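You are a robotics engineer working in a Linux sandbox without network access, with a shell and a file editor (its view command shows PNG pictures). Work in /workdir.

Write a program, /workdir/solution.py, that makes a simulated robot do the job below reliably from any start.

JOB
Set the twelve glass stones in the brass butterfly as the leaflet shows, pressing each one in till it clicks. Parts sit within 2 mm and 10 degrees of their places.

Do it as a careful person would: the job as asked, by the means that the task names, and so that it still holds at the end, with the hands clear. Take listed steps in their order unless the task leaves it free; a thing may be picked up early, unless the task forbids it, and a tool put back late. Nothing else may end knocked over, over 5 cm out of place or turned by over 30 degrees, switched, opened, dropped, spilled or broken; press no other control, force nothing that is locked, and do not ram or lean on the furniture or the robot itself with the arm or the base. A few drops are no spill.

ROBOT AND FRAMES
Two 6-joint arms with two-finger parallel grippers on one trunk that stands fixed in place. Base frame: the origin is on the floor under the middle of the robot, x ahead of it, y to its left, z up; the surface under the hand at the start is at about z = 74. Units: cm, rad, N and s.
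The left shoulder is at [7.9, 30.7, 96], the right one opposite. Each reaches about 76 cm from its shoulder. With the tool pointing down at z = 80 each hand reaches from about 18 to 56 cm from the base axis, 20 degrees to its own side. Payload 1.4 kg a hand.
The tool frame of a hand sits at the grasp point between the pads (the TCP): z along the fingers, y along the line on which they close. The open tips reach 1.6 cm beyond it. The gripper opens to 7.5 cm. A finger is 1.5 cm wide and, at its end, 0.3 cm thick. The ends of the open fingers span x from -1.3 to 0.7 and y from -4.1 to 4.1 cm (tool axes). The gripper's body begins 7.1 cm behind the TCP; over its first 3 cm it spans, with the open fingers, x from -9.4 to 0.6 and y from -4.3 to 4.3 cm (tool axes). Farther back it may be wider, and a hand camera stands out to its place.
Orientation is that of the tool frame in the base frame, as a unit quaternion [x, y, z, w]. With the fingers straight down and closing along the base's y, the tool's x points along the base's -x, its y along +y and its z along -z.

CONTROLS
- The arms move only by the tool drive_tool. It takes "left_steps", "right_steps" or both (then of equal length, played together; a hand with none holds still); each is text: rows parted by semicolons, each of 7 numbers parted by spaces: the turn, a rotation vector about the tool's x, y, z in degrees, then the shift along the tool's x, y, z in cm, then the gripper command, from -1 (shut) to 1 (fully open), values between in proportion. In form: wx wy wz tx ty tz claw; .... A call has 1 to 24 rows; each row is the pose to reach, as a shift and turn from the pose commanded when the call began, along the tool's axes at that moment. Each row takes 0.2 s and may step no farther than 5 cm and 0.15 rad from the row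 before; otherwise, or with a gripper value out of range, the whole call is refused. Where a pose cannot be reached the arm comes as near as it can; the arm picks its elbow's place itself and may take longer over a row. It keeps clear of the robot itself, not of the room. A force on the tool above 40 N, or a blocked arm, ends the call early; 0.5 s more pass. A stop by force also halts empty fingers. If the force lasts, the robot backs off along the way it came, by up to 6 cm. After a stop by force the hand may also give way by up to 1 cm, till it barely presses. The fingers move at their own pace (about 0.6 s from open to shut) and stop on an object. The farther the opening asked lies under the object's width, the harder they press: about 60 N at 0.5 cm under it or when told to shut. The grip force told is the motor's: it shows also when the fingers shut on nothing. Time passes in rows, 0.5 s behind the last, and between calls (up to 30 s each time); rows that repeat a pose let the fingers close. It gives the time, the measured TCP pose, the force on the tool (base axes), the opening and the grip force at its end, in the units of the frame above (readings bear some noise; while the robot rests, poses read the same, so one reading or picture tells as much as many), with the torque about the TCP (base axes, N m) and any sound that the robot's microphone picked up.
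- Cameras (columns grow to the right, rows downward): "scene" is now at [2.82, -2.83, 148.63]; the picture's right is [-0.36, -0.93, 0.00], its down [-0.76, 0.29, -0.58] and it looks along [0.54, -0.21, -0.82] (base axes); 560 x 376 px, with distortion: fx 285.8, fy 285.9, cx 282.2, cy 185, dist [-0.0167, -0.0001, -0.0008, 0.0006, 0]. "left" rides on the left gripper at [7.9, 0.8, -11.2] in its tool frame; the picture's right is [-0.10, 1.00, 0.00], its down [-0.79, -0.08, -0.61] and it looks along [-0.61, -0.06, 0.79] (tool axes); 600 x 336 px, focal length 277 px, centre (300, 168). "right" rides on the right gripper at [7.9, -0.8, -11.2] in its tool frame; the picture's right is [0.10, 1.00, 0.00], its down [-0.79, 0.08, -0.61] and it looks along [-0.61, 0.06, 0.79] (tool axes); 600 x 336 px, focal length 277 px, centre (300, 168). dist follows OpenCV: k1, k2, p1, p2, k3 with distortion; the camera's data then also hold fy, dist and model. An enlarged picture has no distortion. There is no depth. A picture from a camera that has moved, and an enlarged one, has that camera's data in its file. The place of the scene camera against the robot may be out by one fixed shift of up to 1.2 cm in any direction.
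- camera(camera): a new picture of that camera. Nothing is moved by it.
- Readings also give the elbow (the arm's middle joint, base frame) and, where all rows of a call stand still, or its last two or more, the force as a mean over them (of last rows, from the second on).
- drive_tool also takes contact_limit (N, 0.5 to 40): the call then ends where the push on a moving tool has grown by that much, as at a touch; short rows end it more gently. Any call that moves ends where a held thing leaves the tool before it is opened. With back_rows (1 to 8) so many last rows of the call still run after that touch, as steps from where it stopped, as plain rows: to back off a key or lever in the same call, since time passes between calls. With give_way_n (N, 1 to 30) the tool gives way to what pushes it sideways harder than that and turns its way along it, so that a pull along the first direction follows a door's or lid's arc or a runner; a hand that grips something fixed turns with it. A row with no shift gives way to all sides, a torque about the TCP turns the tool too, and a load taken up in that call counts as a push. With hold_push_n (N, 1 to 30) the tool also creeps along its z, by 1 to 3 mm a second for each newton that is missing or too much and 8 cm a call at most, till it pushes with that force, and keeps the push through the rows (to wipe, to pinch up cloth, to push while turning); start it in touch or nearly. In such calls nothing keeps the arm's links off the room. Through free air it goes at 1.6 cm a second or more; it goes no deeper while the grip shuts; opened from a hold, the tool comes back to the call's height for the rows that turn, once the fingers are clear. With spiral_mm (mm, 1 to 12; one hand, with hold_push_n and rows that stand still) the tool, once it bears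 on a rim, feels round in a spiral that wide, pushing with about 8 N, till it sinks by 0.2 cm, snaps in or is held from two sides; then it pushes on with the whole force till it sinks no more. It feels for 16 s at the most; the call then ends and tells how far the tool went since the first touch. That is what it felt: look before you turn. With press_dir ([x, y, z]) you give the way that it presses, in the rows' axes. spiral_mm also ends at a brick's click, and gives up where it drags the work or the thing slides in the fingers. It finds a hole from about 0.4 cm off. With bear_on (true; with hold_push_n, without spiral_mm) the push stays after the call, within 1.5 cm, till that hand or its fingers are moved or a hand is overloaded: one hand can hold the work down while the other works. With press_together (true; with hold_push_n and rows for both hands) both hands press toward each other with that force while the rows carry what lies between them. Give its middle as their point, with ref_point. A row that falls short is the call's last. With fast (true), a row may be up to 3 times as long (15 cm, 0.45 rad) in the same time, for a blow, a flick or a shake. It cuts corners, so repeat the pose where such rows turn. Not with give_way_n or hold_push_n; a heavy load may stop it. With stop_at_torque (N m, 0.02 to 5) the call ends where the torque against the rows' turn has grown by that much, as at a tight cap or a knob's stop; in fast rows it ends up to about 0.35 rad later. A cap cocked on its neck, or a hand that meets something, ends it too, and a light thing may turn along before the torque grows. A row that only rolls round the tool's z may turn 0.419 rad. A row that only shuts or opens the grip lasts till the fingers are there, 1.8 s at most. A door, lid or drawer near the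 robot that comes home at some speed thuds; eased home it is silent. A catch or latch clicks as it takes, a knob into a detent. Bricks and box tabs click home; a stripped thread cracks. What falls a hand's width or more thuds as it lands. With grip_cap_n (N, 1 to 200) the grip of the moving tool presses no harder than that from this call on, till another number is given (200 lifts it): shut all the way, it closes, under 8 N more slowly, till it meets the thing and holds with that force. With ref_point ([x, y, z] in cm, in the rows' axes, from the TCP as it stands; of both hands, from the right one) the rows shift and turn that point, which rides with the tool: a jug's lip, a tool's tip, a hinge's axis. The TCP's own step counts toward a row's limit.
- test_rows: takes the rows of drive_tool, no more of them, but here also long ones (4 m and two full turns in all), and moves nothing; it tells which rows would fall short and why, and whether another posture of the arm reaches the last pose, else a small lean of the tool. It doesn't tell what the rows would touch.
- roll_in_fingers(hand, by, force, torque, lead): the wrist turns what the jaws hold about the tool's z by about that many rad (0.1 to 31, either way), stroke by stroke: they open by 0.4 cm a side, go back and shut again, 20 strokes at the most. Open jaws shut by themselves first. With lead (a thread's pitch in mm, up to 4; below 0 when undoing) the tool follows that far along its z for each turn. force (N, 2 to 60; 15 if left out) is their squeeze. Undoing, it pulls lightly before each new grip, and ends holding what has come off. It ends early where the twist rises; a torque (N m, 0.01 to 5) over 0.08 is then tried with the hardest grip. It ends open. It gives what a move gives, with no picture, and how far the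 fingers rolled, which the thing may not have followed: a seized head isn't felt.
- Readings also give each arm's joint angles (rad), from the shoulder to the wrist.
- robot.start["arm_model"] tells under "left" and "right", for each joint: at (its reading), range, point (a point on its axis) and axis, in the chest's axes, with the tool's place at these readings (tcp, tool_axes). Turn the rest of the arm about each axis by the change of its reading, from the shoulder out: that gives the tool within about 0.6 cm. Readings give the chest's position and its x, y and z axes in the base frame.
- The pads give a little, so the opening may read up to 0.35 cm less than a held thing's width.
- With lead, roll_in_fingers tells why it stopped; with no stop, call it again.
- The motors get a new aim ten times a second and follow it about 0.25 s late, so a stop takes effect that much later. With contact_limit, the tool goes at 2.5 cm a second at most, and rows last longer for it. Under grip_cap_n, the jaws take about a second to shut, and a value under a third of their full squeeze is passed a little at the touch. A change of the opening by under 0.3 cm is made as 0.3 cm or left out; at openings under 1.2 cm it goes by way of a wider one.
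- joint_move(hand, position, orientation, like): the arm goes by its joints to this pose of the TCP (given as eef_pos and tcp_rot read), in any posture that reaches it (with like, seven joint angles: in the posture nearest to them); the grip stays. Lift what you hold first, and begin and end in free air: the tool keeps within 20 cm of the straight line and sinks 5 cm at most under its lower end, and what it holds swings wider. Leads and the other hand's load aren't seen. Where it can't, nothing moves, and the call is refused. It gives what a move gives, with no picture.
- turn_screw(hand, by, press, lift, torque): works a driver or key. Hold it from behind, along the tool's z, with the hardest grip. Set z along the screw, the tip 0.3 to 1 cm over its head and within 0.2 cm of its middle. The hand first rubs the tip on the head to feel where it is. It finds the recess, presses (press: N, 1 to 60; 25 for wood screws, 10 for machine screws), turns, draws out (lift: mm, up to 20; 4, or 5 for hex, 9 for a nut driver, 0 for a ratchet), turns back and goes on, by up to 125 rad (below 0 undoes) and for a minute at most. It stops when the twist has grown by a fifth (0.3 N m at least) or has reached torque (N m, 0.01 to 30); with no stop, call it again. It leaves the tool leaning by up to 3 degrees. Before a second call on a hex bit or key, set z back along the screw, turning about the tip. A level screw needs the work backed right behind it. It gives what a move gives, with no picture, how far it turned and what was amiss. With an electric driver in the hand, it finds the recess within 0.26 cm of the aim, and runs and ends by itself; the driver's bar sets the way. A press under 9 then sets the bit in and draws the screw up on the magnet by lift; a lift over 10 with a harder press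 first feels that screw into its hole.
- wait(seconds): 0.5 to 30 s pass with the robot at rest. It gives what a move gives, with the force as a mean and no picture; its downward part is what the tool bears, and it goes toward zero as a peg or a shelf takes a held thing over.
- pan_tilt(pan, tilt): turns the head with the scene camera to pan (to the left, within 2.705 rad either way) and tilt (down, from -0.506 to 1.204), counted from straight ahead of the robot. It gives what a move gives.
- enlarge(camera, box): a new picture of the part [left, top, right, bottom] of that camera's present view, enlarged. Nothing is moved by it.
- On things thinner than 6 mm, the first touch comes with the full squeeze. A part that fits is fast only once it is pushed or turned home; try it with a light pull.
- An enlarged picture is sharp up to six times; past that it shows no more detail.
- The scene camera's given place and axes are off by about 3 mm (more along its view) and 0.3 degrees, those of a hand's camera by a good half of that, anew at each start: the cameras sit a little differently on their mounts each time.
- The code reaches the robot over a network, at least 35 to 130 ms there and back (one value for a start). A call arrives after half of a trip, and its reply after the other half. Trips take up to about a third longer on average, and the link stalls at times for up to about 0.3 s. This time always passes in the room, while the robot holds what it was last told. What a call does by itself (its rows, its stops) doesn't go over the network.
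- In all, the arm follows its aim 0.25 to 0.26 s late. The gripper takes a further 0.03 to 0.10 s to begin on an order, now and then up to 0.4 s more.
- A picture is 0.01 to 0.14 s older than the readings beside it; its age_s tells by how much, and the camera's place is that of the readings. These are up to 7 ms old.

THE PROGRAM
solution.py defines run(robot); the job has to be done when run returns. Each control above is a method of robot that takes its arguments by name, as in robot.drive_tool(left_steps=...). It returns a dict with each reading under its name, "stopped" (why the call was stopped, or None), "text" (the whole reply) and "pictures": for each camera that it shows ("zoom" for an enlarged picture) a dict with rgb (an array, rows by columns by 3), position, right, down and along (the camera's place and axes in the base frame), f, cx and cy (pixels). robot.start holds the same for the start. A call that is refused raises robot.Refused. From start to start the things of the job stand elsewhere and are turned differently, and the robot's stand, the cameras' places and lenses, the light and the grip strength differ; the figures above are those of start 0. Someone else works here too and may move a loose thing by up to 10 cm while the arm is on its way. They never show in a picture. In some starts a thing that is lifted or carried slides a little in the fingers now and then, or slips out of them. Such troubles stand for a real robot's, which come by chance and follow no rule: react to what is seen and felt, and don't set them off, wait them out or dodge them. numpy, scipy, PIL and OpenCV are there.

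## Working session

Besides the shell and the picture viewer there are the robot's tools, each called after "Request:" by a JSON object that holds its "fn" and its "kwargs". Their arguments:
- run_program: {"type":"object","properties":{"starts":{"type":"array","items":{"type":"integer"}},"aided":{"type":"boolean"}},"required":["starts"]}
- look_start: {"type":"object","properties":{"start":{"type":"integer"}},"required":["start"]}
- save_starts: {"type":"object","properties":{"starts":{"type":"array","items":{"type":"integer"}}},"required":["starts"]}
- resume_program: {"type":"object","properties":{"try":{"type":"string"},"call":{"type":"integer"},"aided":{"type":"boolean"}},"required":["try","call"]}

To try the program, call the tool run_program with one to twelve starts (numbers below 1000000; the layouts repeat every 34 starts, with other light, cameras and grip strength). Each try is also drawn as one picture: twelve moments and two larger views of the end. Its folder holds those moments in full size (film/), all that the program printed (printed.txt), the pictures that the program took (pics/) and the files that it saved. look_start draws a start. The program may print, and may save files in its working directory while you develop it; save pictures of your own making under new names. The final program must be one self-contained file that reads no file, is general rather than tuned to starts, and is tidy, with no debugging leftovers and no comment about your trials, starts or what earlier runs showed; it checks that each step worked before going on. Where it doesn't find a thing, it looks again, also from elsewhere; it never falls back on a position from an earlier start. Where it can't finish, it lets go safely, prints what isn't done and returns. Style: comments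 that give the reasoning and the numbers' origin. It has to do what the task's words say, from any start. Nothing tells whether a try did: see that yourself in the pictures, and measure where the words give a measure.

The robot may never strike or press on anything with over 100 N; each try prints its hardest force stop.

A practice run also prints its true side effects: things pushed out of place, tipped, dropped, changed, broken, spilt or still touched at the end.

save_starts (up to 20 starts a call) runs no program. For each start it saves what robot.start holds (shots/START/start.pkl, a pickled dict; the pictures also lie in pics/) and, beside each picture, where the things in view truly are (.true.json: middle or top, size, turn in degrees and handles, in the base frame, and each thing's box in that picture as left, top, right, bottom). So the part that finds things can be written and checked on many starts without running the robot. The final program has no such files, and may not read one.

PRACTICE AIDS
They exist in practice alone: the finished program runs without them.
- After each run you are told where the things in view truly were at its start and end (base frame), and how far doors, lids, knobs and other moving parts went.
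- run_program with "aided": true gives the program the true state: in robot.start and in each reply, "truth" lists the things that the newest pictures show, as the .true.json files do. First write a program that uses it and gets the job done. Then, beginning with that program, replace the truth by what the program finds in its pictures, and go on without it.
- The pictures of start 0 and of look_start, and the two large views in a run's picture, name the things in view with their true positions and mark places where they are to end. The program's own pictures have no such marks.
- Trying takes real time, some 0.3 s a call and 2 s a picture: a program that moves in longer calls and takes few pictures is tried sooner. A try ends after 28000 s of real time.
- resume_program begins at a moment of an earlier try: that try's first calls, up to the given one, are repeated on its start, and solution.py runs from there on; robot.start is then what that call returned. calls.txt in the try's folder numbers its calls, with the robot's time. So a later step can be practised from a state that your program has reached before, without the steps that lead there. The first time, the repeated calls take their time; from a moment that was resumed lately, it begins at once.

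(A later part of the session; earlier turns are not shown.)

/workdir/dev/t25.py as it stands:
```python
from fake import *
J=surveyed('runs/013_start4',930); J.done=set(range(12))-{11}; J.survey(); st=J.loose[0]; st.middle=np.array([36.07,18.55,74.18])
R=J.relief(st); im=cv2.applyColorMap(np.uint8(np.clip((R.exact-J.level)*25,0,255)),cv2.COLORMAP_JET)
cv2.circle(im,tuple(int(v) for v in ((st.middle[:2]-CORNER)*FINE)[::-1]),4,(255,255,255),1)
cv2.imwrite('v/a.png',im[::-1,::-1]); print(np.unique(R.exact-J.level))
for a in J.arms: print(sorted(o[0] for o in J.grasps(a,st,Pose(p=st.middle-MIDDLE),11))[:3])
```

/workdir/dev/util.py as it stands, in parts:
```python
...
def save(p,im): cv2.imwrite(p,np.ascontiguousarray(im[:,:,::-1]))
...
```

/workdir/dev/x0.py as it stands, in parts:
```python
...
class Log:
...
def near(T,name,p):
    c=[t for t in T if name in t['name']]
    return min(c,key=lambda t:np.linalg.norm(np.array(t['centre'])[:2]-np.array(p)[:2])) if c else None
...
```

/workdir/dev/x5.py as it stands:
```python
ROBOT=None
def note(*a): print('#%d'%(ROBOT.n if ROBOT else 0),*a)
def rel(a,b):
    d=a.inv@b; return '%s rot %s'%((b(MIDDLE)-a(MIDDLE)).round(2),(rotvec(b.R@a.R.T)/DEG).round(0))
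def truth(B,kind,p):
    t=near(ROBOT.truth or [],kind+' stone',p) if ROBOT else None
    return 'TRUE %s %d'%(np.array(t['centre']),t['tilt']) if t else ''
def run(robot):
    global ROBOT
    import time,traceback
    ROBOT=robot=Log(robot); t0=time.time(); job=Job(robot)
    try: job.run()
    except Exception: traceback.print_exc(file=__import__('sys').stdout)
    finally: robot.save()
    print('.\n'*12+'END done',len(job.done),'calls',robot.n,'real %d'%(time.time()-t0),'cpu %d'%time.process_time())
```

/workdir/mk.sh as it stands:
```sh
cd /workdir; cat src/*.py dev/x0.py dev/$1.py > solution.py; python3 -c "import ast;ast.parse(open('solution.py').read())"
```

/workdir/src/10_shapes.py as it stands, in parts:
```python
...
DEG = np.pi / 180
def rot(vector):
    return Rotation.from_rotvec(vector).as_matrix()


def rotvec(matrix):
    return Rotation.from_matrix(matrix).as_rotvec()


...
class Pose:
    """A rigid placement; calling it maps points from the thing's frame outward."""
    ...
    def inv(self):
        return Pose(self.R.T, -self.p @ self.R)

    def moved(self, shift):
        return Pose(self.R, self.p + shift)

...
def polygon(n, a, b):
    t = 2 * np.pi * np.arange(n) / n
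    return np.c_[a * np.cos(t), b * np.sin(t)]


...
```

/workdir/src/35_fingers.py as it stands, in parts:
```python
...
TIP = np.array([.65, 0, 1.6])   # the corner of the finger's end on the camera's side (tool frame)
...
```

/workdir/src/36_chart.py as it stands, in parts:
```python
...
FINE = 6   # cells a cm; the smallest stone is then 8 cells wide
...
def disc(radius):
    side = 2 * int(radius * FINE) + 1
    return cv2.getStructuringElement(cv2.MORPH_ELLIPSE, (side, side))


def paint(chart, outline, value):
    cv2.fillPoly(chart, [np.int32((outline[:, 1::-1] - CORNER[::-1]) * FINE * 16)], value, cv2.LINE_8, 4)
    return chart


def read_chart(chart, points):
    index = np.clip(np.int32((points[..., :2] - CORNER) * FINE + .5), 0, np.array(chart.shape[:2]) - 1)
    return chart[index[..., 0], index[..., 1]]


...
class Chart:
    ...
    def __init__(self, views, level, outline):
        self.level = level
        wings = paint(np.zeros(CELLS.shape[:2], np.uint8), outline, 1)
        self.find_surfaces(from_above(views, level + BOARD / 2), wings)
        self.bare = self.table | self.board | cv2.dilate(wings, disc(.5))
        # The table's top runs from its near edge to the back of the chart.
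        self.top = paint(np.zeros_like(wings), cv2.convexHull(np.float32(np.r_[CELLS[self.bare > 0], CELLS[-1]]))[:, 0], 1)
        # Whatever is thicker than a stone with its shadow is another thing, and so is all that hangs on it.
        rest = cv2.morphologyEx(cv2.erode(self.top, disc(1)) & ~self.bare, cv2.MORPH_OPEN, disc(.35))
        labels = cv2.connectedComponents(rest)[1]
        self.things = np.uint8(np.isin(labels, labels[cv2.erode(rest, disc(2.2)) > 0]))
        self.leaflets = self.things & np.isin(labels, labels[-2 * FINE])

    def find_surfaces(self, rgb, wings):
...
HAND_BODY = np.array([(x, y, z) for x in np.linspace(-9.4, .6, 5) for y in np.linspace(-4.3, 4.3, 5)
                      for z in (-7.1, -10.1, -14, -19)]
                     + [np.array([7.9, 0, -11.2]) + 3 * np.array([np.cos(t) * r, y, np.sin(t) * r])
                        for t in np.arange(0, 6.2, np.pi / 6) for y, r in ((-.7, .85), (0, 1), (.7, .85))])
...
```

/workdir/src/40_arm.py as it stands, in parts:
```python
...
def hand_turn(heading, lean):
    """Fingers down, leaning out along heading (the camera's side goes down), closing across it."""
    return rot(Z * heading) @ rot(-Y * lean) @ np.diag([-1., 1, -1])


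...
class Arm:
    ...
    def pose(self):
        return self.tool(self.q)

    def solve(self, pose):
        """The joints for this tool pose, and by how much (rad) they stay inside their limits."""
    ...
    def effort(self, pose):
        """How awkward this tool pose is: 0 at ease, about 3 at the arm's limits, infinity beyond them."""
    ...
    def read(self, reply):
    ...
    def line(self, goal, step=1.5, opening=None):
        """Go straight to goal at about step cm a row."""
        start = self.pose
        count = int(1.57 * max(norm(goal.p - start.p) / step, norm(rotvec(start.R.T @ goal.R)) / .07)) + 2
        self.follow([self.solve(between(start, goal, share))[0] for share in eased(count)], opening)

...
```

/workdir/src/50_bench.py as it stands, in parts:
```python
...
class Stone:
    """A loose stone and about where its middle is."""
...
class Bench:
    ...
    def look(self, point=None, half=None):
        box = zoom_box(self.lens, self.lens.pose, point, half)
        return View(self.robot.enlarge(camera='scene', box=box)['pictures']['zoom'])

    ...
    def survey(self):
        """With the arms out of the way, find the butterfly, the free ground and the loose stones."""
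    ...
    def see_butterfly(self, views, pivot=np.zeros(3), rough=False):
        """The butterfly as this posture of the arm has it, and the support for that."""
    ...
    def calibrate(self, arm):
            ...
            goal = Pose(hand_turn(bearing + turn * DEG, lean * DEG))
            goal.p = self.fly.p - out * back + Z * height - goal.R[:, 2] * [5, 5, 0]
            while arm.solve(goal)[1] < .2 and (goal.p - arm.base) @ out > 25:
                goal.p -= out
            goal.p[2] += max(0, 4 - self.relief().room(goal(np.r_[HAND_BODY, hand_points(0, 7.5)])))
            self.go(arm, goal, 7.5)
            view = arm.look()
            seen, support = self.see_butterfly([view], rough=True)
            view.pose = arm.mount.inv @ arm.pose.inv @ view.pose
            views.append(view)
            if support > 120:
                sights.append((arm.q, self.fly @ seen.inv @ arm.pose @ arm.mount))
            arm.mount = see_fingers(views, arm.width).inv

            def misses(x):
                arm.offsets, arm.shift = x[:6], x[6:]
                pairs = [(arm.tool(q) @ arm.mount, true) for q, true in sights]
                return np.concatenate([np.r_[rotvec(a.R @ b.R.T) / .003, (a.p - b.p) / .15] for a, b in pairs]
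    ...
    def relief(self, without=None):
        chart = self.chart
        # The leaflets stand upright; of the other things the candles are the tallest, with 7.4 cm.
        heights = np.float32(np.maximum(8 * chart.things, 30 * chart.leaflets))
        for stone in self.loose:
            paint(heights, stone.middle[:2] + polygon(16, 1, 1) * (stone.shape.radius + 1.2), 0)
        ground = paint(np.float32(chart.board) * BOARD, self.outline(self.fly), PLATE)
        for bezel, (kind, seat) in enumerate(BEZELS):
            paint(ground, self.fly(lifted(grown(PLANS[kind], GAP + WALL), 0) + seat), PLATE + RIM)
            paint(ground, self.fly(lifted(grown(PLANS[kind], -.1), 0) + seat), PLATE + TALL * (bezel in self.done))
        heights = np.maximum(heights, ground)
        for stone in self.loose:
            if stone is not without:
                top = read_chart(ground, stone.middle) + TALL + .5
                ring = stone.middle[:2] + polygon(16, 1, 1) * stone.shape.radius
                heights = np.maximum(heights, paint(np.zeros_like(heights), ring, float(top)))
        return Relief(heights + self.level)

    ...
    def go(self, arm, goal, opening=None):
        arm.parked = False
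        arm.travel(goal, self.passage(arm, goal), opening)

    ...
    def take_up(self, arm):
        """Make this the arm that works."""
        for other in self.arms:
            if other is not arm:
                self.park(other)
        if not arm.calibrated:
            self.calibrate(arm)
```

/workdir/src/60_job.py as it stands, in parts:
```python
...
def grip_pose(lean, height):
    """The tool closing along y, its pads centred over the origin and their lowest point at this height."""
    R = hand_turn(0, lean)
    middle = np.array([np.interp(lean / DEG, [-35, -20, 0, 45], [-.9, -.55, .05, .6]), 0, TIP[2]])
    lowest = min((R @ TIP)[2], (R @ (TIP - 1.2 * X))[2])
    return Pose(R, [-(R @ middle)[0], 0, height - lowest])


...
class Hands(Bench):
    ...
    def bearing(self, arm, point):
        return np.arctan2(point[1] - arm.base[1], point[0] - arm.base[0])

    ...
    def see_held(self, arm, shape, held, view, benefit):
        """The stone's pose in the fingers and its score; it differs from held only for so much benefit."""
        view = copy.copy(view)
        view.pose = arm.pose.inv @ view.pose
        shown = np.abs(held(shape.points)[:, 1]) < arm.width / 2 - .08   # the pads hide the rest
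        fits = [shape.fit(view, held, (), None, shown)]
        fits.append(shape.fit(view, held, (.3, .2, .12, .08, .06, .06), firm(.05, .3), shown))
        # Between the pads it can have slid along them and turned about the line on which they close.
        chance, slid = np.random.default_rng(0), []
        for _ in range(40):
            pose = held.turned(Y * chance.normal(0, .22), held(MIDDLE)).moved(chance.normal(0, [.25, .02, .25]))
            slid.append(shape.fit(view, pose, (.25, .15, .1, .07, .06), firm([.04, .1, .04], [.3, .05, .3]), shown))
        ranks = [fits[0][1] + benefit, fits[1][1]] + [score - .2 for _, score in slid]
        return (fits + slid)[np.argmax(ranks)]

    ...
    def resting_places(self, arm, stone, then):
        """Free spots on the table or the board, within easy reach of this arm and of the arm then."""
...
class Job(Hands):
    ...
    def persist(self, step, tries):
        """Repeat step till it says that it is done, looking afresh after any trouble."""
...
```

View /workdir/v/a.png

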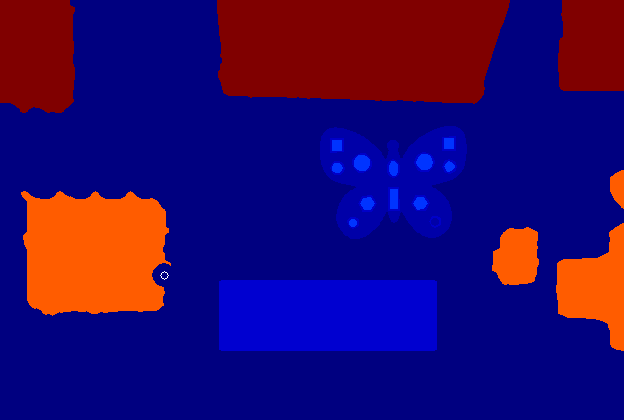

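```bash
cd /workdir; python3 - <<'E'
s=open('src/50_bench.py').read()
a=s.index("        # The leaflets stand upright;"); b=s.index("        ground = paint(np.float32(chart.board)")
s=s[:a]+'''        heights = chart.heights.copy()
        for stone in self.loose:
            paint(heights, stone.middle[:2] + polygon(16, 1, 1) * (stone.shape.radius + .2), 0)
'''+s[b:]
s=s.replace('''            view.pose = arm.mount.inv @ arm.pose.inv @ view.pose
''','''            view.pose = arm.camera
''')
open('src/50_bench.py','w').write(s)
s=open('src/36_chart.py').read()
s=s.replace('''        self.leaflets = self.things & np.isin(labels, labels[-2 * FINE])
''','''        # From outside in, a thing is shadow, then a tray's or box's edge, then as tall as the candles
        # (7.4 cm). Only the leaflets, which reach to the back, stand taller.
        inside = cv2.distanceTransform(cv2.morphologyEx(self.things, cv2.MORPH_OPEN, disc(2)), cv2.DIST_L2, 5) / FINE
        self.heights = np.float32(np.interp(inside, [.5, .8, 1.4, 1.7], [0, 2, 2, 8]))
        self.heights[(inside > .5) & np.isin(labels, labels[-2 * FINE])] = 30
''')
open('src/36_chart.py','w').write(s)
s=open('src/60_job.py').read()
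s=s.replace('''        view.pose = arm.pose.inv @ view.pose
        shown''','''        view.pose = arm.mount @ arm.camera
        shown''')
open('src/60_job.py','w').write(s)
E
python3 dev/t25.py; cat dev/x5.py | sed '/^def run/,$d' > dev/x6.py; cat >> dev/x6.py <<'E'
def run(robot):
    global ROBOT
    import time,traceback
    ROBOT=robot=Log(robot); J=Job(robot); Arm.shifted=lambda s,q:s.shift
    try:
        J.survey(); arm=J.arms[0]; J.take_up(arm); b=J.bearing(arm,J.fly.p); out=rot(Z*b)
        print('true fly',near(robot.start['truth'],'butterfly',[0,0])['centre'],J.fly.p)
        for lean in (15,30):
            for q3 in (1.7,1.4,1.15,.95,.8,.65,.55,.45):
                P=min((Pose(hand_turn(b,lean*DEG),arm.base*[1,1,0]+out[:,0]*r+Z*(J.level+5)) for r in np.arange(35,66,.05)),key=lambda P:abs(arm.solve(P)[0][2]-q3))
                J.go(arm,P,5); F,sup=J.see_butterfly([arm.look()],rough=True); T=J.fly@F.inv@arm.pose
                print('lean',lean,'q3 %.2f'%arm.q[2],int(sup),'true-model',out.T@(T.p-arm.pose.p),(out.T@rotvec(T.R@arm.pose.R.T)/DEG).round(1))
        st=Stone(J.shapes['white'],np.zeros(3)); 
        for lean in (57,-48):
            rel_=J.relief(); opts=[]
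            for c,spot in J.resting_places(arm,st,arm):
                if spot[2]>J.level+.1: continue
                for t in np.arange(-90,91,15)*DEG:
                    P=Pose(rot(Z*(J.bearing(arm,spot)+t)),spot)@grip_pose(lean*DEG,0); pts=P(HAND_BODY); low=pts[pts[:,2]<J.level+3]
                    opts.append((arm.effort(P)+(np.inf if (read_chart(rel_.wide,low)>J.level+.01).any() or not read_chart(J.chart.table,low).all() else 0),P))
            c,P=min(opts,key=lambda o:o[0])
            if c==np.inf: print('no room'); continue
            J.go(arm,P.moved(Z*5),1)
            for z in (3.5,3,2.5,2,1.5,1,.5,0,-.5):
                arm.line(P.moved(Z*z),.3); T=arm.pose
                print(' lean %.1f cmd %.1f tip %.2f body %.2f'%(-np.arcsin(T.R[2,0])/DEG,z,T([TIP,TIP-1.2*X])[:,2].min()-J.level,T(HAND_BODY)[:,2].min()-J.level),arm.reply['right_force'])
            arm.line(P.moved(Z*5))
        J.stale=False; J.persist(J.bring_near,3)
    except Exception: traceback.print_exc(file=__import__('sys').stdout)
    finally: robot.save()
    print('.\n'*12+'END')
E
sh mk.sh x6
```

```text
butterfly 0.61 806 [ 51.553 -19.687  73.385] -89.19298725349395
  stone white [36.5   18.667] 0.34
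[ 0.     0.219  0.42   0.663  0.72   0.8    1.111  1.33   1.333  1.549  1.82   2.     2.636  2.646  3.292  4.     4.656  5.302  5.313  5.969  6.625  6.667  7.313  7.333
  7.959  7.99   8.    30.   ]
[]
[]
```

Request:
{"fn": "run_program", "kwargs": {"starts": [0,16,26], "aided": true}}

```text
start 0: the program ran to its end; ended at 272 s after 196 calls; force stops 0; side effects: none; picture: runs/014_start0/film.png
truly, at the start (base frame, cm): brass butterfly middle [63.3, -16.1, 74.3], turned -91.0 degrees; oval purple stone middle [62.9, -7.9, 74.9], turned 46.0 degrees; long black stone middle [60.3, -15.9, 75.4], turned 51.0 degrees; large round blue stone middle [41.9, 9.9, 74.7], turned 93.0 degrees; large round blue stone middle [62.9, 3.9, 74.7], turned 162.0 degrees; square pink stone middle [43.9, -29.1, 75.5], turned -11.0 degrees; square pink stone middle [39.7, -28.5, 75.5], turned 105.0 degrees; medium round red stone middle [67.2, -10.6, 75.3], turned 22.0 degrees; medium round red stone middle [53.6, -37.5, 74.7], turned 20.0 degrees; six-sided green stone middle [31.2, -7.4, 74.7], turned -92.0 degrees; six-sided green stone middle [48.8, -23.4, 74.7], turned 99.0 degrees; small round white stone middle [32.6, -14.6, 74.7], turned -93.0 degrees; small round white stone middle [48.9, -19.3, 74.7], turned 40.0 degrees; brass candle holder middle [43.7, 33.4, 75.6], turned -90.0 degrees; brass candle holder middle [43.7, 28.1, 75.6], turned -90.0 degrees; ladybird figure middle [49.7, 33.4, 77.4], turned -90.0 degrees
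truly, at the end (base frame, cm): brass butterfly middle [57.1, -24.3, 74.3], turned -89.0 degrees; oval purple stone middle [39.3, -6.0, 75.5], turned 38.0 degrees; long black stone middle [54.0, -24.4, 75.4], turned 54.0 degrees; large round blue stone middle [41.9, 9.9, 74.7], turned 93.0 degrees; large round blue stone middle [62.9, 3.9, 74.7], turned 162.0 degrees; square pink stone middle [43.9, -29.1, 75.5], turned -11.0 degrees; square pink stone middle [39.7, -28.4, 75.5], turned 104.0 degrees; medium round red stone middle [60.4, -18.7, 75.0], turned 22.0 degrees; medium round red stone middle [53.6, -37.5, 74.7], turned 20.0 degrees; six-sided green stone middle [31.2, -7.4, 74.7], turned -92.0 degrees; six-sided green stone middle [41.1, -12.1, 75.5], turned 88.0 degrees; small round white stone middle [32.6, -14.6, 74.7], turned -93.0 degrees; small round white stone middle [41.2, -20.1, 75.5], turned 29.0 degrees; pink mailer left front ear middle [36.5, -62.8, 74.1], turned to -0.0 degrees (shut 90.0, open 0.0); pink mailer front wall middle [36.4, -73.0, 74.1], turned to 0.0 degrees (shut 90.0, open 0.0); pink mailer left inner wall middle [44.7, -54.6, 74.1], turned to -0.0 degrees (shut 90.0, open 0.0)
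truly, parts that move: pink mailer left front ear turns from 90 (shut) to 0 (open) degrees: -0 at the start, -0 to -0 on the way, -0 at the end; pink mailer front wall turns from 90 (shut) to 0 (open) degrees: 0 at the start, 0 to 0 on the way, 0 at the end; pink mailer left inner wall turns from 90 (shut) to 0 (open) degrees: -0 at the start, -0 to -0 on the way, -0 at the end; pink mailer left wall top turns from 90 (shut) to 0 (open) degrees: -0 at the start, -0 to -0 on the way, -0 at the end
0.31] width 2.6
#100   again [-0.07  0.06  0.05] tilt 13 score 0.68
#100  found purple [62.06 -7.66 74.57] tilt 14 score 0.71 colour 0.59 TRUE [62.9 -7.9 74.9] 13
#105   width 2.46 [ 0.04 -0.05 -0.  ]
#107   held [ 0.07 -0.04 -0.1 ] rot [ 1. -1. -1.] score 0.15
Looking afresh: the purple stone does not sit in the fingers as it should.
#108   put down at [38.   -6.   74.92] lean 34 tilt 2 cost 1.0
#119 butterfly 0.87 1012 [ 62.41 -15.84  73.81] -91.44621091653194
#128   stone blue [40.83 10.17] 1.0
#128   stone green [30.33 -7.17] 0.98
#128   stone red [ 66.83 -10.33] 0.96
#128   stone purple [38.67 -5.67] 0.92
#128   stone red [ 52.5  -37.17] 0.91
#128   stone blue [62.17  4.  ] 0.87
#128   stone green [ 48.  -23.5] 0.87
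#128   stone white [ 31.83 -14.33] 0.81
#128   stone black [ 59.83 -15.67] 0.73
#128   stone pink [ 38.67 -28.17] 0.69
#129   stone white [ 48.17 -19.17] 0.54
#130   stone pink [ 42.67 -28.83] 0.53
#130 span 67.1 -> 57.5 [ -7. -10.   0.] turn 0 ['green', 'white']
#133  found green [ 47.74 -23.19  74.25] tilt 1 score 0.82 colour 1.00 TRUE [ 48.8 -23.4  74.7] 0
#134   grasp cost 5.5 lean 13 q [ 0.15  0.82  1.55  0.59  0.12 -0.46] width 2.2
#137   again [ 0.01 -0.2   0.06] tilt 0 score 0.83
#140   width 2.03 [-0.03 -0.03 -0.08]
#142   held [ 0.01 -0.01 -0.02] rot [-0.  1.  0.] score 1.04
#143   put down at [ 40.   -12.    74.92] lean 13 tilt 1 cost 0.7
#153  found white [ 47.62 -19.36  74.63] tilt 0 score 0.95 colour 0.94 TRUE [ 48.9 -19.3  74.7] 0
#154   grasp cost 5.4 lean 17 q [ 0.23  0.78  1.63  0.47  0.07 -0.19] width 1.4
#157   again [-0.08  0.12 -0.06] tilt 0 score 0.84
#159   width 1.25 [ 0.06  0.04 -0.05]
#161   held [-0.13 -0.    0.23] rot [-1. -0. -0.] score 1.02
#162   put down at [ 40.  -20.   74.9] lean 17 tilt 1 cost 1.0
#169  drag by green right cost 0.9
#173   sight 709 [-0.06 -0.08  0.01] [ 0.2 -0.2 -0.1]
#177   width 2.57 of 2.61
#186 butterfly 0.87 1045 [ 56.14 -24.13  73.81] -88.87608355692797
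#195   stone blue [40.83 10.17] 1.0
#195   stone green [30.33 -7.17] 0.98
#195   stone red [ 59.83 -18.5 ] 0.95
#195   stone purple [38.67 -5.67] 0.92
#195   stone green [ 40.83 -11.83] 0.92
#195   stone red [ 52.5  -37.17] 0.91
#195   stone blue [62.17  4.  ] 0.87
#195   stone white [ 31.83 -14.33] 0.81
#195   stone pink [ 38.67 -28.17] 0.7
#195   stone black [ 53.83 -24.5 ] 0.68
#195   stone white [ 40.83 -20.17] 0.67
#196   stone pink [ 42.67 -28.83] 0.53
#196 span 58.3 -> 57.1 [-1. -1.  0.] turn 0 []
.
.
.
.
.
.
.
.
.
.
.
.
END

start 16: the program ran to its end; ended at 287 s after 193 calls; force stops 0; side effects: none; picture: runs/014_start16/film.png
truly, at the start (base frame, cm): brass butterfly middle [61.1, -14.6, 74.3], turned -105.0 degrees; oval purple stone middle [50.0, -36.9, 74.7], turned -78.0 degrees; long black stone middle [60.1, -31.1, 74.7], turned -120.0 degrees; large round blue stone middle [33.3, 12.5, 74.7], turned -145.0 degrees; large round blue stone middle [46.6, -7.7, 75.5], turned 108.0 degrees; square pink stone middle [50.9, -20.2, 75.0], turned 173.0 degrees; square pink stone middle [51.5, 2.8, 74.7], turned 51.0 degrees; medium round red stone middle [38.9, -20.1, 75.5], turned -159.0 degrees; medium round red stone middle [52.9, -31.4, 74.7], turned -69.0 degrees; six-sided green stone middle [46.9, 10.9, 74.7], turned 80.0 degrees; six-sided green stone middle [40.8, -13.2, 75.5], turned -165.0 degrees; small round white stone middle [59.5, 2.4, 74.7], turned -78.0 degrees; small round white stone middle [30.8, -23.1, 74.7], turned 116.0 degrees; brass candle holder middle [43.7, 17.5, 75.6], turned -90.0 degrees; daisy figure middle [49.7, 17.5, 77.1], turned -90.0 degrees; brass candle holder middle [43.7, 22.8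, 75.6], turned -90.0 degrees
truly, at the end (base frame, cm): brass butterfly middle [58.7, -23.2, 74.3], turned -87.0 degrees; oval purple stone middle [50.0, -36.9, 74.7], turned -78.0 degrees; long black stone middle [40.2, -44.5, 74.7], turned -112.0 degrees; large round blue stone middle [33.3, 12.5, 74.7], turned -145.0 degrees; large round blue stone middle [46.6, -7.7, 75.5], turned 108.0 degrees; square pink stone middle [40.1, -6.7, 75.5], turned -145.0 degrees; square pink stone middle [51.5, 2.8, 74.7], turned 51.0 degrees; medium round red stone middle [38.9, -20.1, 75.5], turned -159.0 degrees; medium round red stone middle [42.0, -36.4, 74.7], turned -66.0 degrees; six-sided green stone middle [46.9, 10.9, 74.7], turned 80.0 degrees; six-sided green stone middle [40.8, -13.2, 75.5], turned -165.0 degrees; small round white stone middle [59.5, 2.4, 74.7], turned -78.0 degrees; small round white stone middle [30.8, -23.1, 74.7], turned 116.0 degrees; pink mailer left front ear middle [36.5, -62.8, 74.1], turned to -0.0 degrees (shut 90.0, open 0.0); pink mailer front wall middle [36.4, -73.0, 74.1], turned to 0.0 degrees (shut 90.0, open 0.0); pink mailer left inner wall middle [44.7, -54.6, 74.1], turned to -0.0 degrees (shut 90.0, open 0.0)
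truly, parts that move: pink mailer left inner wall turns from 90 (shut) to 0 (open) degrees: -0 at the start, -0 to -0 on the way, -0 at the end; pink mailer left wall top turns from 90 (shut) to 0 (open) degrees: -0 at the start, -0 to -0 on the way, -0 at the end; pink mailer left outer wall turns from 90 (shut) to 0 (open) degrees: -0 at the start, -0 to -0 on the way, -0 at the end; pink mailer left front ear turns from 90 (shut) to 0 (open) degrees: -0 at the start, -0 to -0 on the way, -0 at the end; pink mailer front wall turns from 90 (shut) to 0 (open) degrees: 0 at the start, 0 to 0 on the way, 0 at the end
.5 tip 0.51 body -1.54 [-1.7, 3.1, 9.9]
 lean -48.2 cmd 3.5 tip 3.47 body 2.67 [-0.8, 1.3, 1.9]
 lean -48.2 cmd 3.0 tip 3.02 body 2.21 [-2.0, 1.6, 1.5]
 lean -48.1 cmd 2.5 tip 2.38 body 1.57 [-2.9, 2.7, 1.9]
 lean -48.1 cmd 2.0 tip 2.30 body 1.51 [-1.9, 0.6, 4.0]
 lean -48.5 cmd 1.5 tip 2.28 body 1.38 [-2.8, 1.9, 6.8]
 lean -48.5 cmd 1.0 tip 2.24 body 1.33 [-0.6, 0.5, 9.3]
 lean -48.9 cmd 0.5 tip 2.31 body 1.30 [-4.2, 1.4, 11.8]
 lean -49.5 cmd 0.0 tip 2.37 body 1.24 [-4.2, 0.8, 14.0]
 lean -49.9 cmd -0.5 tip 2.40 body 1.18 [-3.9, 0.6, 16.7]
#88 span 67.9 -> 60.3 [ -3. -11.   0.] turn 15 ['red', 'black', 'pink']
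#93  found red [ 52.95 -30.77  74.03] tilt 1 score 1.51 colour 0.99 TRUE [ 52.9 -31.4  74.7] 0
#94   grasp cost 5.4 lean 13 q [-0.04  0.88  1.43  0.55 -0.01  0.17] width 1.8
#97   again [-0.02 -0.06  0.02] tilt 1 score 1.21
#103   width 1.64 [ 0.12 -0.07  0.03]
#105   held [-0.   -0.01 -0.04] rot [0. 0. 1.] score 1.71
#106   put down at [ 42.   -36.    73.87] lean 13 tilt 1 cost 1.0
#116  found black [ 60.27 -30.4   74.06] tilt 1 score 0.97 colour 0.99 TRUE [ 60.1 -31.1  74.7] 0
#117   grasp cost 5.5 lean 21 q [-0.01  1.05  1.1   0.61 -0.16  0.49] width 1.3
#120   again [ 0.03 -0.14 -0.14] tilt 5 score 0.78
#123   width 1.18 [-0.09  0.03 -0.02]
#125   held [ 0.03 -0.02 -0.3 ] rot [0. 0. 0.] score 1.78
#126   put down at [ 40.   -44.    73.88] lean 21 tilt 1 cost 1.4
#138  found pink [ 50.99 -19.47  74.19] tilt 3 score 0.90 colour 1.00 TRUE [ 50.9 -20.2  75. ] 0
#139   grasp cost 5.5 lean 13 q [ 0.21  0.84  1.49  0.54 -0.05  0.33] width 1.8
#144   again [-0.08 -0.07  0.13] tilt 1 score 0.77
#152   width 1.67 [ 0.03 -0.08 -0.01]
#154   held [-0.11 -0.   -0.11] rot [-0. -1. -0.] score 1.52
#155   put down at [40.   -6.   74.68] lean 13 tilt 1 cost 1.2
#162  drag by green right cost 0.8
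#166   sight 1106 [-0.03 -0.19 -0.06] [ 0.1 -0.  -0.2]
#172   width 2.57 of 2.61
#182 butterfly 0.82 1045 [ 58.86 -22.54  73.58] -86.69006213224452
#191   stone blue [33.33 13.33] 1.0
#191   stone green [ 41.33 -12.67] 0.99
#191   stone blue [47.33 -7.17] 0.98
#191   stone red [ 39.33 -19.5 ] 0.96
#191   stone red [ 42.17 -35.67] 0.95
#191   stone purple [ 50.   -36.17] 0.93
#191   stone black [ 40.17 -43.67] 0.84
#191   stone pink [51.   3.5] 0.73
#191   stone white [ 31.  -22.5] 0.71
#191   stone pink [40.17 -6.  ] 0.7
#192   stone white [59.83  3.17] 0.59
#193   stone green [47.17 11.83] 0.47
#193 span 61.1 -> 60.4 [-1.  1.  0.] turn 0 []
.
.
.
.
.
.
.
.
.
.
.
.
END

start 26: the program ran to its end; ended at 389 s after 266 calls; force stops 0; side effects: none; picture: runs/014_start26/film.png
truly, at the start (base frame, cm): brass butterfly middle [64.0, 2.2, 74.3], turned 91.0 degrees; oval purple stone middle [33.8, 4.2, 75.5], turned -113.0 degrees; long black stone middle [32.9, 27.6, 74.7], turned -14.0 degrees; large round blue stone middle [56.3, -16.5, 74.7], turned 131.0 degrees; square pink stone middle [49.7, 12.1, 74.7], turned 51.0 degrees; square pink stone middle [52.2, -9.7, 74.7], turned -167.0 degrees; medium round red stone middle [50.8, 3.6, 74.7], turned -111.0 degrees; medium round red stone middle [45.6, -6.0, 75.1], turned -122.0 degrees; six-sided green stone middle [42.2, -25.5, 74.7], turned 81.0 degrees; six-sided green stone middle [49.9, -20.0, 74.7], turned 21.0 degrees; small round white stone middle [68.2, 18.2, 74.7], turned 32.0 degrees; small round white stone middle [61.5, -2.8, 75.2], turned 67.0 degrees; beige bead board middle [39.0, 2.4, 74.4], turned -93.0 degrees; pink mailer left front ear middle [36.5, -47.8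, 74.1], turned to -0.0 degrees (shut 90.0, open 0.0); pink mailer front wall middle [36.4, -58.0, 74.1], turned to 0.0 degrees (shut 90.0, open 0.0); pink mailer left outer wall middle [44.7, -46.5, 74.1], turned to -0.0 degrees (shut 90.0, open 0.0)
truly, at the end (base frame, cm): brass butterfly middle [56.9, 15.3, 74.3], turned 96.0 degrees; oval purple stone middle [33.8, 4.2, 75.5], turned -113.0 degrees; long black stone middle [32.9, 27.6, 74.7], turned -14.0 degrees; large round blue stone middle [40.4, 9.6, 75.5], turned 3.0 degrees; large round blue stone middle [56.3, -16.5, 74.7], turned 131.0 degrees; square pink stone middle [40.4, 15.5, 75.5], turned 67.0 degrees; square pink stone middle [52.2, -9.7, 74.7], turned -167.0 degrees; medium round red stone middle [40.3, 1.6, 75.5], turned -118.0 degrees; medium round red stone middle [45.6, -6.0, 75.1], turned -122.0 degrees; six-sided green stone middle [42.2, -25.5, 74.7], turned 81.0 degrees; six-sided green stone middle [49.9, -20.0, 74.7], turned 21.0 degrees; small round white stone middle [68.3, 18.3, 74.7], turned 30.0 degrees; small round white stone middle [54.8, 10.1, 75.0], turned 72.0 degrees; pink mailer front wall middle [36.4, -58.0, 74.1], turned to 0.0 degrees (shut 90.0, open 0.0); pink mailer left front ear middle [36.5, -47.8, 74.1], turned to -0.0 degrees (shut 90.0, open 0.0); pink mailer right front ear middle [36.5, -68.3, 74.1], turned to -0.0 degrees (shut 90.0, open 0.0)
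truly, parts that move: pink mailer left front ear turns from 90 (shut) to 0 (open) degrees: -0 at the start, -0 to -0 on the way, -0 at the end; pink mailer front wall turns from 90 (shut) to 0 (open) degrees: 0 at the start, 0 to 0 on the way, 0 at the end; pink mailer left outer wall turns from 90 (shut) to 0 (open) degrees: -0 at the start, -0 to -0 on the way, -0 at the end; pink mailer right front ear turns from 90 (shut) to 0 (open) degrees: -0 at the start, -0 to -0 on the way, -0 at the end; pink mailer left inner wall turns from 90 (shut) to 0 (open) degrees: -0 at the start, -0 to -0 on the way, -0 at the end; pink mailer left wall top turns from 90 (shut) to 0 (open) degrees: -0 at the start, -0 to -0 on the way, -0 at the end
]
#148   held [ 0.06 -0.01 -0.03] rot [ 0. -0. -0.] score 1.61
#149   put down at [40.    2.   74.51] lean 17 tilt 0 cost 1.0
#159  found pink [49.4  12.77 73.75] tilt 1 score 0.91 colour 0.81 TRUE [49.7 12.1 74.7] 0
#160   grasp cost 5.4 lean 13 q [-0.4   0.92  1.35  0.63 -0.05  0.25] width 1.8
#163   again [-0.05 -0.07  0.03] tilt 1 score 0.86
#165   width 1.67 [-0.05  0.04 -0.07]
#167   held [ 0.06  0.   -0.02] rot [0. 0. 0.] score 1.42
#168   put down at [40.   16.   74.51] lean 13 tilt 0 cost 1.4
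#175  drag by pink right cost 1.7
#182   sight 746 [-0.04 -0.16 -0.08] [-0.2 -0.2 -0.3]
#191   width 2.19 of 2.24
#201 butterfly 0.86 1070 [57.79 11.66 73.43] 84.30069307854869
#210   stone blue [40.67 10.17] 1.0
#210   stone green [ 42.   -25.17] 0.98
#210   stone green [ 49.67 -19.67] 0.98
#210   stone red [40.5  2. ] 0.96
#210   stone red [45.5  -5.67] 0.95
#210   stone purple [34.    4.67] 0.92
#210   stone pink [40.5 16. ] 0.92
#210   stone blue [ 56.33 -16.  ] 0.9
#210   stone black [32.5 28. ] 0.89
#210   stone pink [51.33 -9.33] 0.7
#210   stone white [55.    7.17] 0.67
#211   stone white [68.33 18.83] 0.56
#211 span 63.3 -> 60.8 [-1.  4.  0.] turn 0 []
#211  drag by blue left cost 1.6
#216   sight 1159 [-0.12 -0.08 -0.17] [ 0.2  0.  -0.1]
#219   width 3.16 of 3.19
#228 butterfly 0.85 1086 [57.27 14.15 73.43] 82.02788531866368
#237   stone blue [40.67 10.17] 1.0
#237   stone green [ 42.   -25.17] 0.98
#237   stone green [ 49.67 -19.67] 0.98
#237   stone red [40.5  2. ] 0.96
#237   stone red [45.5  -5.67] 0.95
#237   stone pink [40.5 16. ] 0.92
#237   stone purple [34.    4.67] 0.92
#237   stone blue [ 56.33 -16.  ] 0.91
#237   stone black [32.5 28. ] 0.89
#237   stone pink [51.33 -9.33] 0.7
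#237   stone white [54.33  9.67] 0.7
#238   stone white [68.5  18.83] 0.57
#238 span 61.6 -> 60.1 [-2.  2.  0.] turn 15 []
#238  drag by blue left cost 1.6
#243   sight 1152 [-0.13 -0.03 -0.19] [ 0.1  0.  -0. ]
#247   width 3.16 of 3.19
#256 butterfly 0.86 1042 [56.87 15.84 73.43] 96.10802769618276
#265   stone blue [40.67 10.17] 1.0
#265   stone green [ 42.   -25.17] 0.98
#265   stone green [ 49.67 -19.67] 0.98
#265   stone red [40.5  2. ] 0.96
#265   stone red [45.5  -5.67] 0.95
#265   stone pink [40.5 16. ] 0.92
#265   stone purple [34.    4.67] 0.92
#265   stone blue [ 56.33 -16.  ] 0.91
#265   stone black [32.5 28. ] 0.89
#265   stone pink [51.33 -9.33] 0.7
#265   stone white [55.17 10.67] 0.68
#266   stone white [68.5  18.83] 0.58
.
.
.
.
.
.
.
.
.
.
.
.
END
```

```bash
cd /workdir; for s in 0 16 26; do echo == $s; grep -E "^lean|^ lean|calibrated|true fly|no room" runs/014_start$s/printed.txt | grep -vE "cmd (3.5|0.0|-0.5|1.0)" | cut -c1-120; done
```

```text
== 0
#27 calibrated right 5 [-0.1  0.2  0.3 -1.8  0.1 -3.2] [-1.58  0.42  0.01] [ 0.36 -0.11 -0.03] 2.0
true fly [63.3, -16.1, 74.3] [ 62.41 -15.84  73.81]
lean 15 q3 1.70 157 true-model [ 0.15 -0.03 -0.01] [-0.2 -0.3  0.2]
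lean 15 q3 1.40 241 true-model [ 0.13  0.12 -0.03] [-0.   0.   0.1]
lean 15 q3 1.14 319 true-model [ 0.1  -0.07 -0.06] [-0.1  0.1 -0. ]
lean 15 q3 0.94 352 true-model [ 0.08 -0.01 -0.06] [-0.   0.   0.1]
lean 15 q3 0.78 374 true-model [ 0.06 -0.09 -0.08] [ 0.   0.1 -0.1]
lean 15 q3 0.65 396 true-model [ 0.04 -0.08 -0.1 ] [ 0.   0.1 -0.1]
lean 15 q3 0.51 396 true-model [ 0.02 -0.02 -0.23] [-0.   0.3 -0. ]
lean 15 q3 0.42 398 true-model [ 0.09 -0.27 -0.45] [ 0.   0.6 -0.2]
lean 30 q3 1.69 303 true-model [ 0.1  -0.1  -0.01] [ 0.   0.1 -0. ]
lean 30 q3 1.39 409 true-model [ 0.09 -0.07 -0.06] [-0.   0.1 -0. ]
lean 30 q3 1.15 429 true-model [ 0.06  0.01 -0.03] [-0.   0.2  0. ]
lean 30 q3 0.95 454 true-model [ 0.04 -0.01 -0.06] [-0.   0.2  0.1]
lean 30 q3 0.80 435 true-model [ 0.04 -0.05 -0.07] [-0.   0.3  0. ]
lean 30 q3 0.64 405 true-model [-0.    0.02 -0.08] [-0.1  0.3 -0. ]
lean 30 q3 0.54 416 true-model [-0.04 -0.14 -0.14] [-0.   0.3 -0.1]
lean 30 q3 0.46 407 true-model [ 0.03 -0.16 -0.34] [-0.   0.6 -0.1]
 lean 56.5 cmd 3.0 tip 2.70 body 0.73 [-0.9, 0.8, 1.5]
 lean 56.4 cmd 2.5 tip 2.27 body 0.33 [-2.1, 0.8, 1.5]
 lean 56.6 cmd 2.0 tip 1.80 body -0.19 [-0.2, 0.2, 2.4]
 lean 56.6 cmd 1.5 tip 1.29 body -0.70 [-1.7, 0.6, 2.0]
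 lean 56.7 cmd 0.5 tip 0.75 body -1.29 [0.2, -0.4, 8.7]
no room
== 16
#28 calibrated right 5 [ 0.4  0.3  0.2  2.4 -1.5  0.3] [ 1.24  0.69 -0.56] [-0.2   0.15  0.07] 1.7
true fly [61.1, -14.6, 74.3] [ 61.29 -13.89  73.58]
lean 15 q3 1.70 540 true-model [ 0.08 -0.07 -0.1 ] [-0.1 -0.   0. ]
lean 15 q3 1.40 761 true-model [ 0.08 -0.01  0.07] [-0.  -0.1 -0. ]
lean 15 q3 1.15 831 true-model [ 0.09 -0.07  0.02] [-0.  -0.1  0. ]
lean 15 q3 0.95 847 true-model [ 0.09 -0.02  0.02] [-0.   0.  -0.1]
lean 15 q3 0.83 838 true-model [0.02 0.06 0.01] [-0.1  0.   0.1]
lean 15 q3 0.67 836 true-model [-0.29 -0.17 -0.09] [-0.1  0.2 -0.2]
lean 15 q3 0.59 830 true-model [-0.46 -0.22 -0.14] [-0.1  0.3 -0.3]
lean 15 q3 0.45 829 true-model [-0.74 -0.45 -0.2 ] [-0.   0.4 -0.6]
lean 30 q3 1.69 780 true-model [ 0.   -0.02 -0.08] [-0.   0.1  0. ]
lean 30 q3 1.40 867 true-model [ 0.06 -0.05  0.03] [-0.   0.1 -0.1]
lean 30 q3 1.15 784 true-model [ 0.07 -0.03  0.01] [-0.1  0.2 -0.1]
lean 30 q3 0.95 681 true-model [ 0.06 -0.02 -0.02] [-0.   0.2 -0.1]
lean 30 q3 0.80 604 true-model [-0.03 -0.06 -0.05] [-0.   0.3 -0.2]
lean 30 q3 0.64 562 true-model [-0.38 -0.21 -0.17] [ 0.   0.5 -0.3]
lean 30 q3 0.57 539 true-model [-0.55 -0.24 -0.22] [ 0.   0.5 -0.3]
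lean 30 q3 0.44 543 true-model [-0.83 -0.53 -0.31] [ 0.1  0.6 -0.7]
 lean 56.9 cmd 3.0 tip 2.94 body 0.87 [-0.2, 2.4, 1.7]
 lean 56.9 cmd 2.5 tip 2.42 body 0.36 [-1.6, 1.5, 2.1]
 lean 56.9 cmd 2.0 tip 1.76 body -0.32 [-2.3, 2.4, 1.5]
 lean 56.8 cmd 1.5 tip 1.42 body -0.63 [0.7, 0.0, 1.5]
 lean 56.9 cmd 0.5 tip 0.61 body -1.46 [-2.2, 2.4, 4.4]
 lean -48.2 cmd 3.0 tip 3.02 body 2.21 [-2.0, 1.6, 1.5]
 lean -48.1 cmd 2.5 tip 2.38 body 1.57 [-2.9, 2.7, 1.9]
 lean -48.1 cmd 2.0 tip 2.30 body 1.51 [-1.9, 0.6, 4.0]
 lean -48.5 cmd 1.5 tip 2.28 body 1.38 [-2.8, 1.9, 6.8]
 lean -48.9 cmd 0.5 tip 2.31 body 1.30 [-4.2, 1.4, 11.8]
== 26
#28 calibrated right 5 [-0.3  0.2  0.4 -0.7  0.5 -0.6] [-0.31  0.27 -0.78] [ 0.32 -0.02  0.12] 1.8
true fly [64.0, 2.2, 74.3] [64.01  2.65 73.43]
lean 15 q3 1.70 192 true-model [-0.02 -0.17  0.  ] [0.  0.1 0.1]
lean 15 q3 1.40 222 true-model [ 0.14 -0.06  0.03] [-0.  -0.   0.1]
lean 15 q3 1.15 258 true-model [0.12 0.02 0.01] [-0.   0.   0.2]
lean 15 q3 0.95 324 true-model [ 0.08 -0.14  0.02] [ 0.   0.  -0.1]
lean 15 q3 0.79 366 true-model [ 0.09 -0.05 -0.  ] [-0.  -0.   0.1]
lean 15 q3 0.62 387 true-model [ 0.1  -0.13 -0.  ] [-0.  -0.  -0.1]
lean 15 q3 0.57 383 true-model [ 0.09 -0.   -0.05] [0.1 0.2 0.1]
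lean 15 q3 0.42 397 true-model [ 0.08 -0.12  0.02] [-0.   0.  -0.1]
lean 30 q3 1.70 245 true-model [ 0.01  0.01 -0.05] [-0.2  0.1  0.2]
lean 30 q3 1.40 375 true-model [ 0.06 -0.1   0.02] [-0.   0.1  0. ]
lean 30 q3 1.15 487 true-model [ 0.04 -0.03  0.01] [-0.   0.2  0.2]
lean 30 q3 0.96 541 true-model [ 0.05 -0.12  0.01] [-0.   0.1  0.1]
lean 30 q3 0.82 560 true-model [ 0.04 -0.11  0.01] [0.  0.1 0.1]
lean 30 q3 0.64 575 true-model [ 0.03 -0.09  0.06] [-0.   0.2  0.1]
lean 30 q3 0.52 575 true-model [-0.   -0.07 -0.06] [-0.   0.3  0.1]
lean 30 q3 0.49 574 true-model [ 0.01 -0.08  0.01] [-0.   0.2  0.1]
 lean 56.7 cmd 3.0 tip 2.82 body 0.79 [-2.0, -0.5, 3.1]
 lean 56.6 cmd 2.5 tip 2.28 body 0.27 [-2.1, -0.5, 1.5]
 lean 56.7 cmd 2.0 tip 1.83 body -0.19 [-2.0, 0.7, 2.0]
 lean 56.6 cmd 1.5 tip 1.34 body -0.67 [-3.4, -1.9, 3.4]
 lean 56.7 cmd 0.5 tip 0.38 body -1.64 [-2.4, 0.2, 2.2]
 lean -48.1 cmd 3.0 tip 2.85 body 2.04 [1.5, 1.0, 1.2]
 lean -48.2 cmd 2.5 tip 2.41 body 1.59 [-2.8, 1.2, 1.6]
 lean -48.1 cmd 2.0 tip 1.90 body 1.09 [-1.4, 0.2, 1.9]
 lean -48.5 cmd 1.5 tip 1.96 body 1.02 [-3.8, 0.5, 4.9]
 lean -48.7 cmd 0.5 tip 1.97 body 0.97 [-3.7, -0.1, 9.8]
#109 calibrated left 5 [ 0.5  0.1  0.3  0.6 -0.9  1.4] [ 0.03  0.51 -0.95] [0.08 0.09 0.01] 1.2
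```

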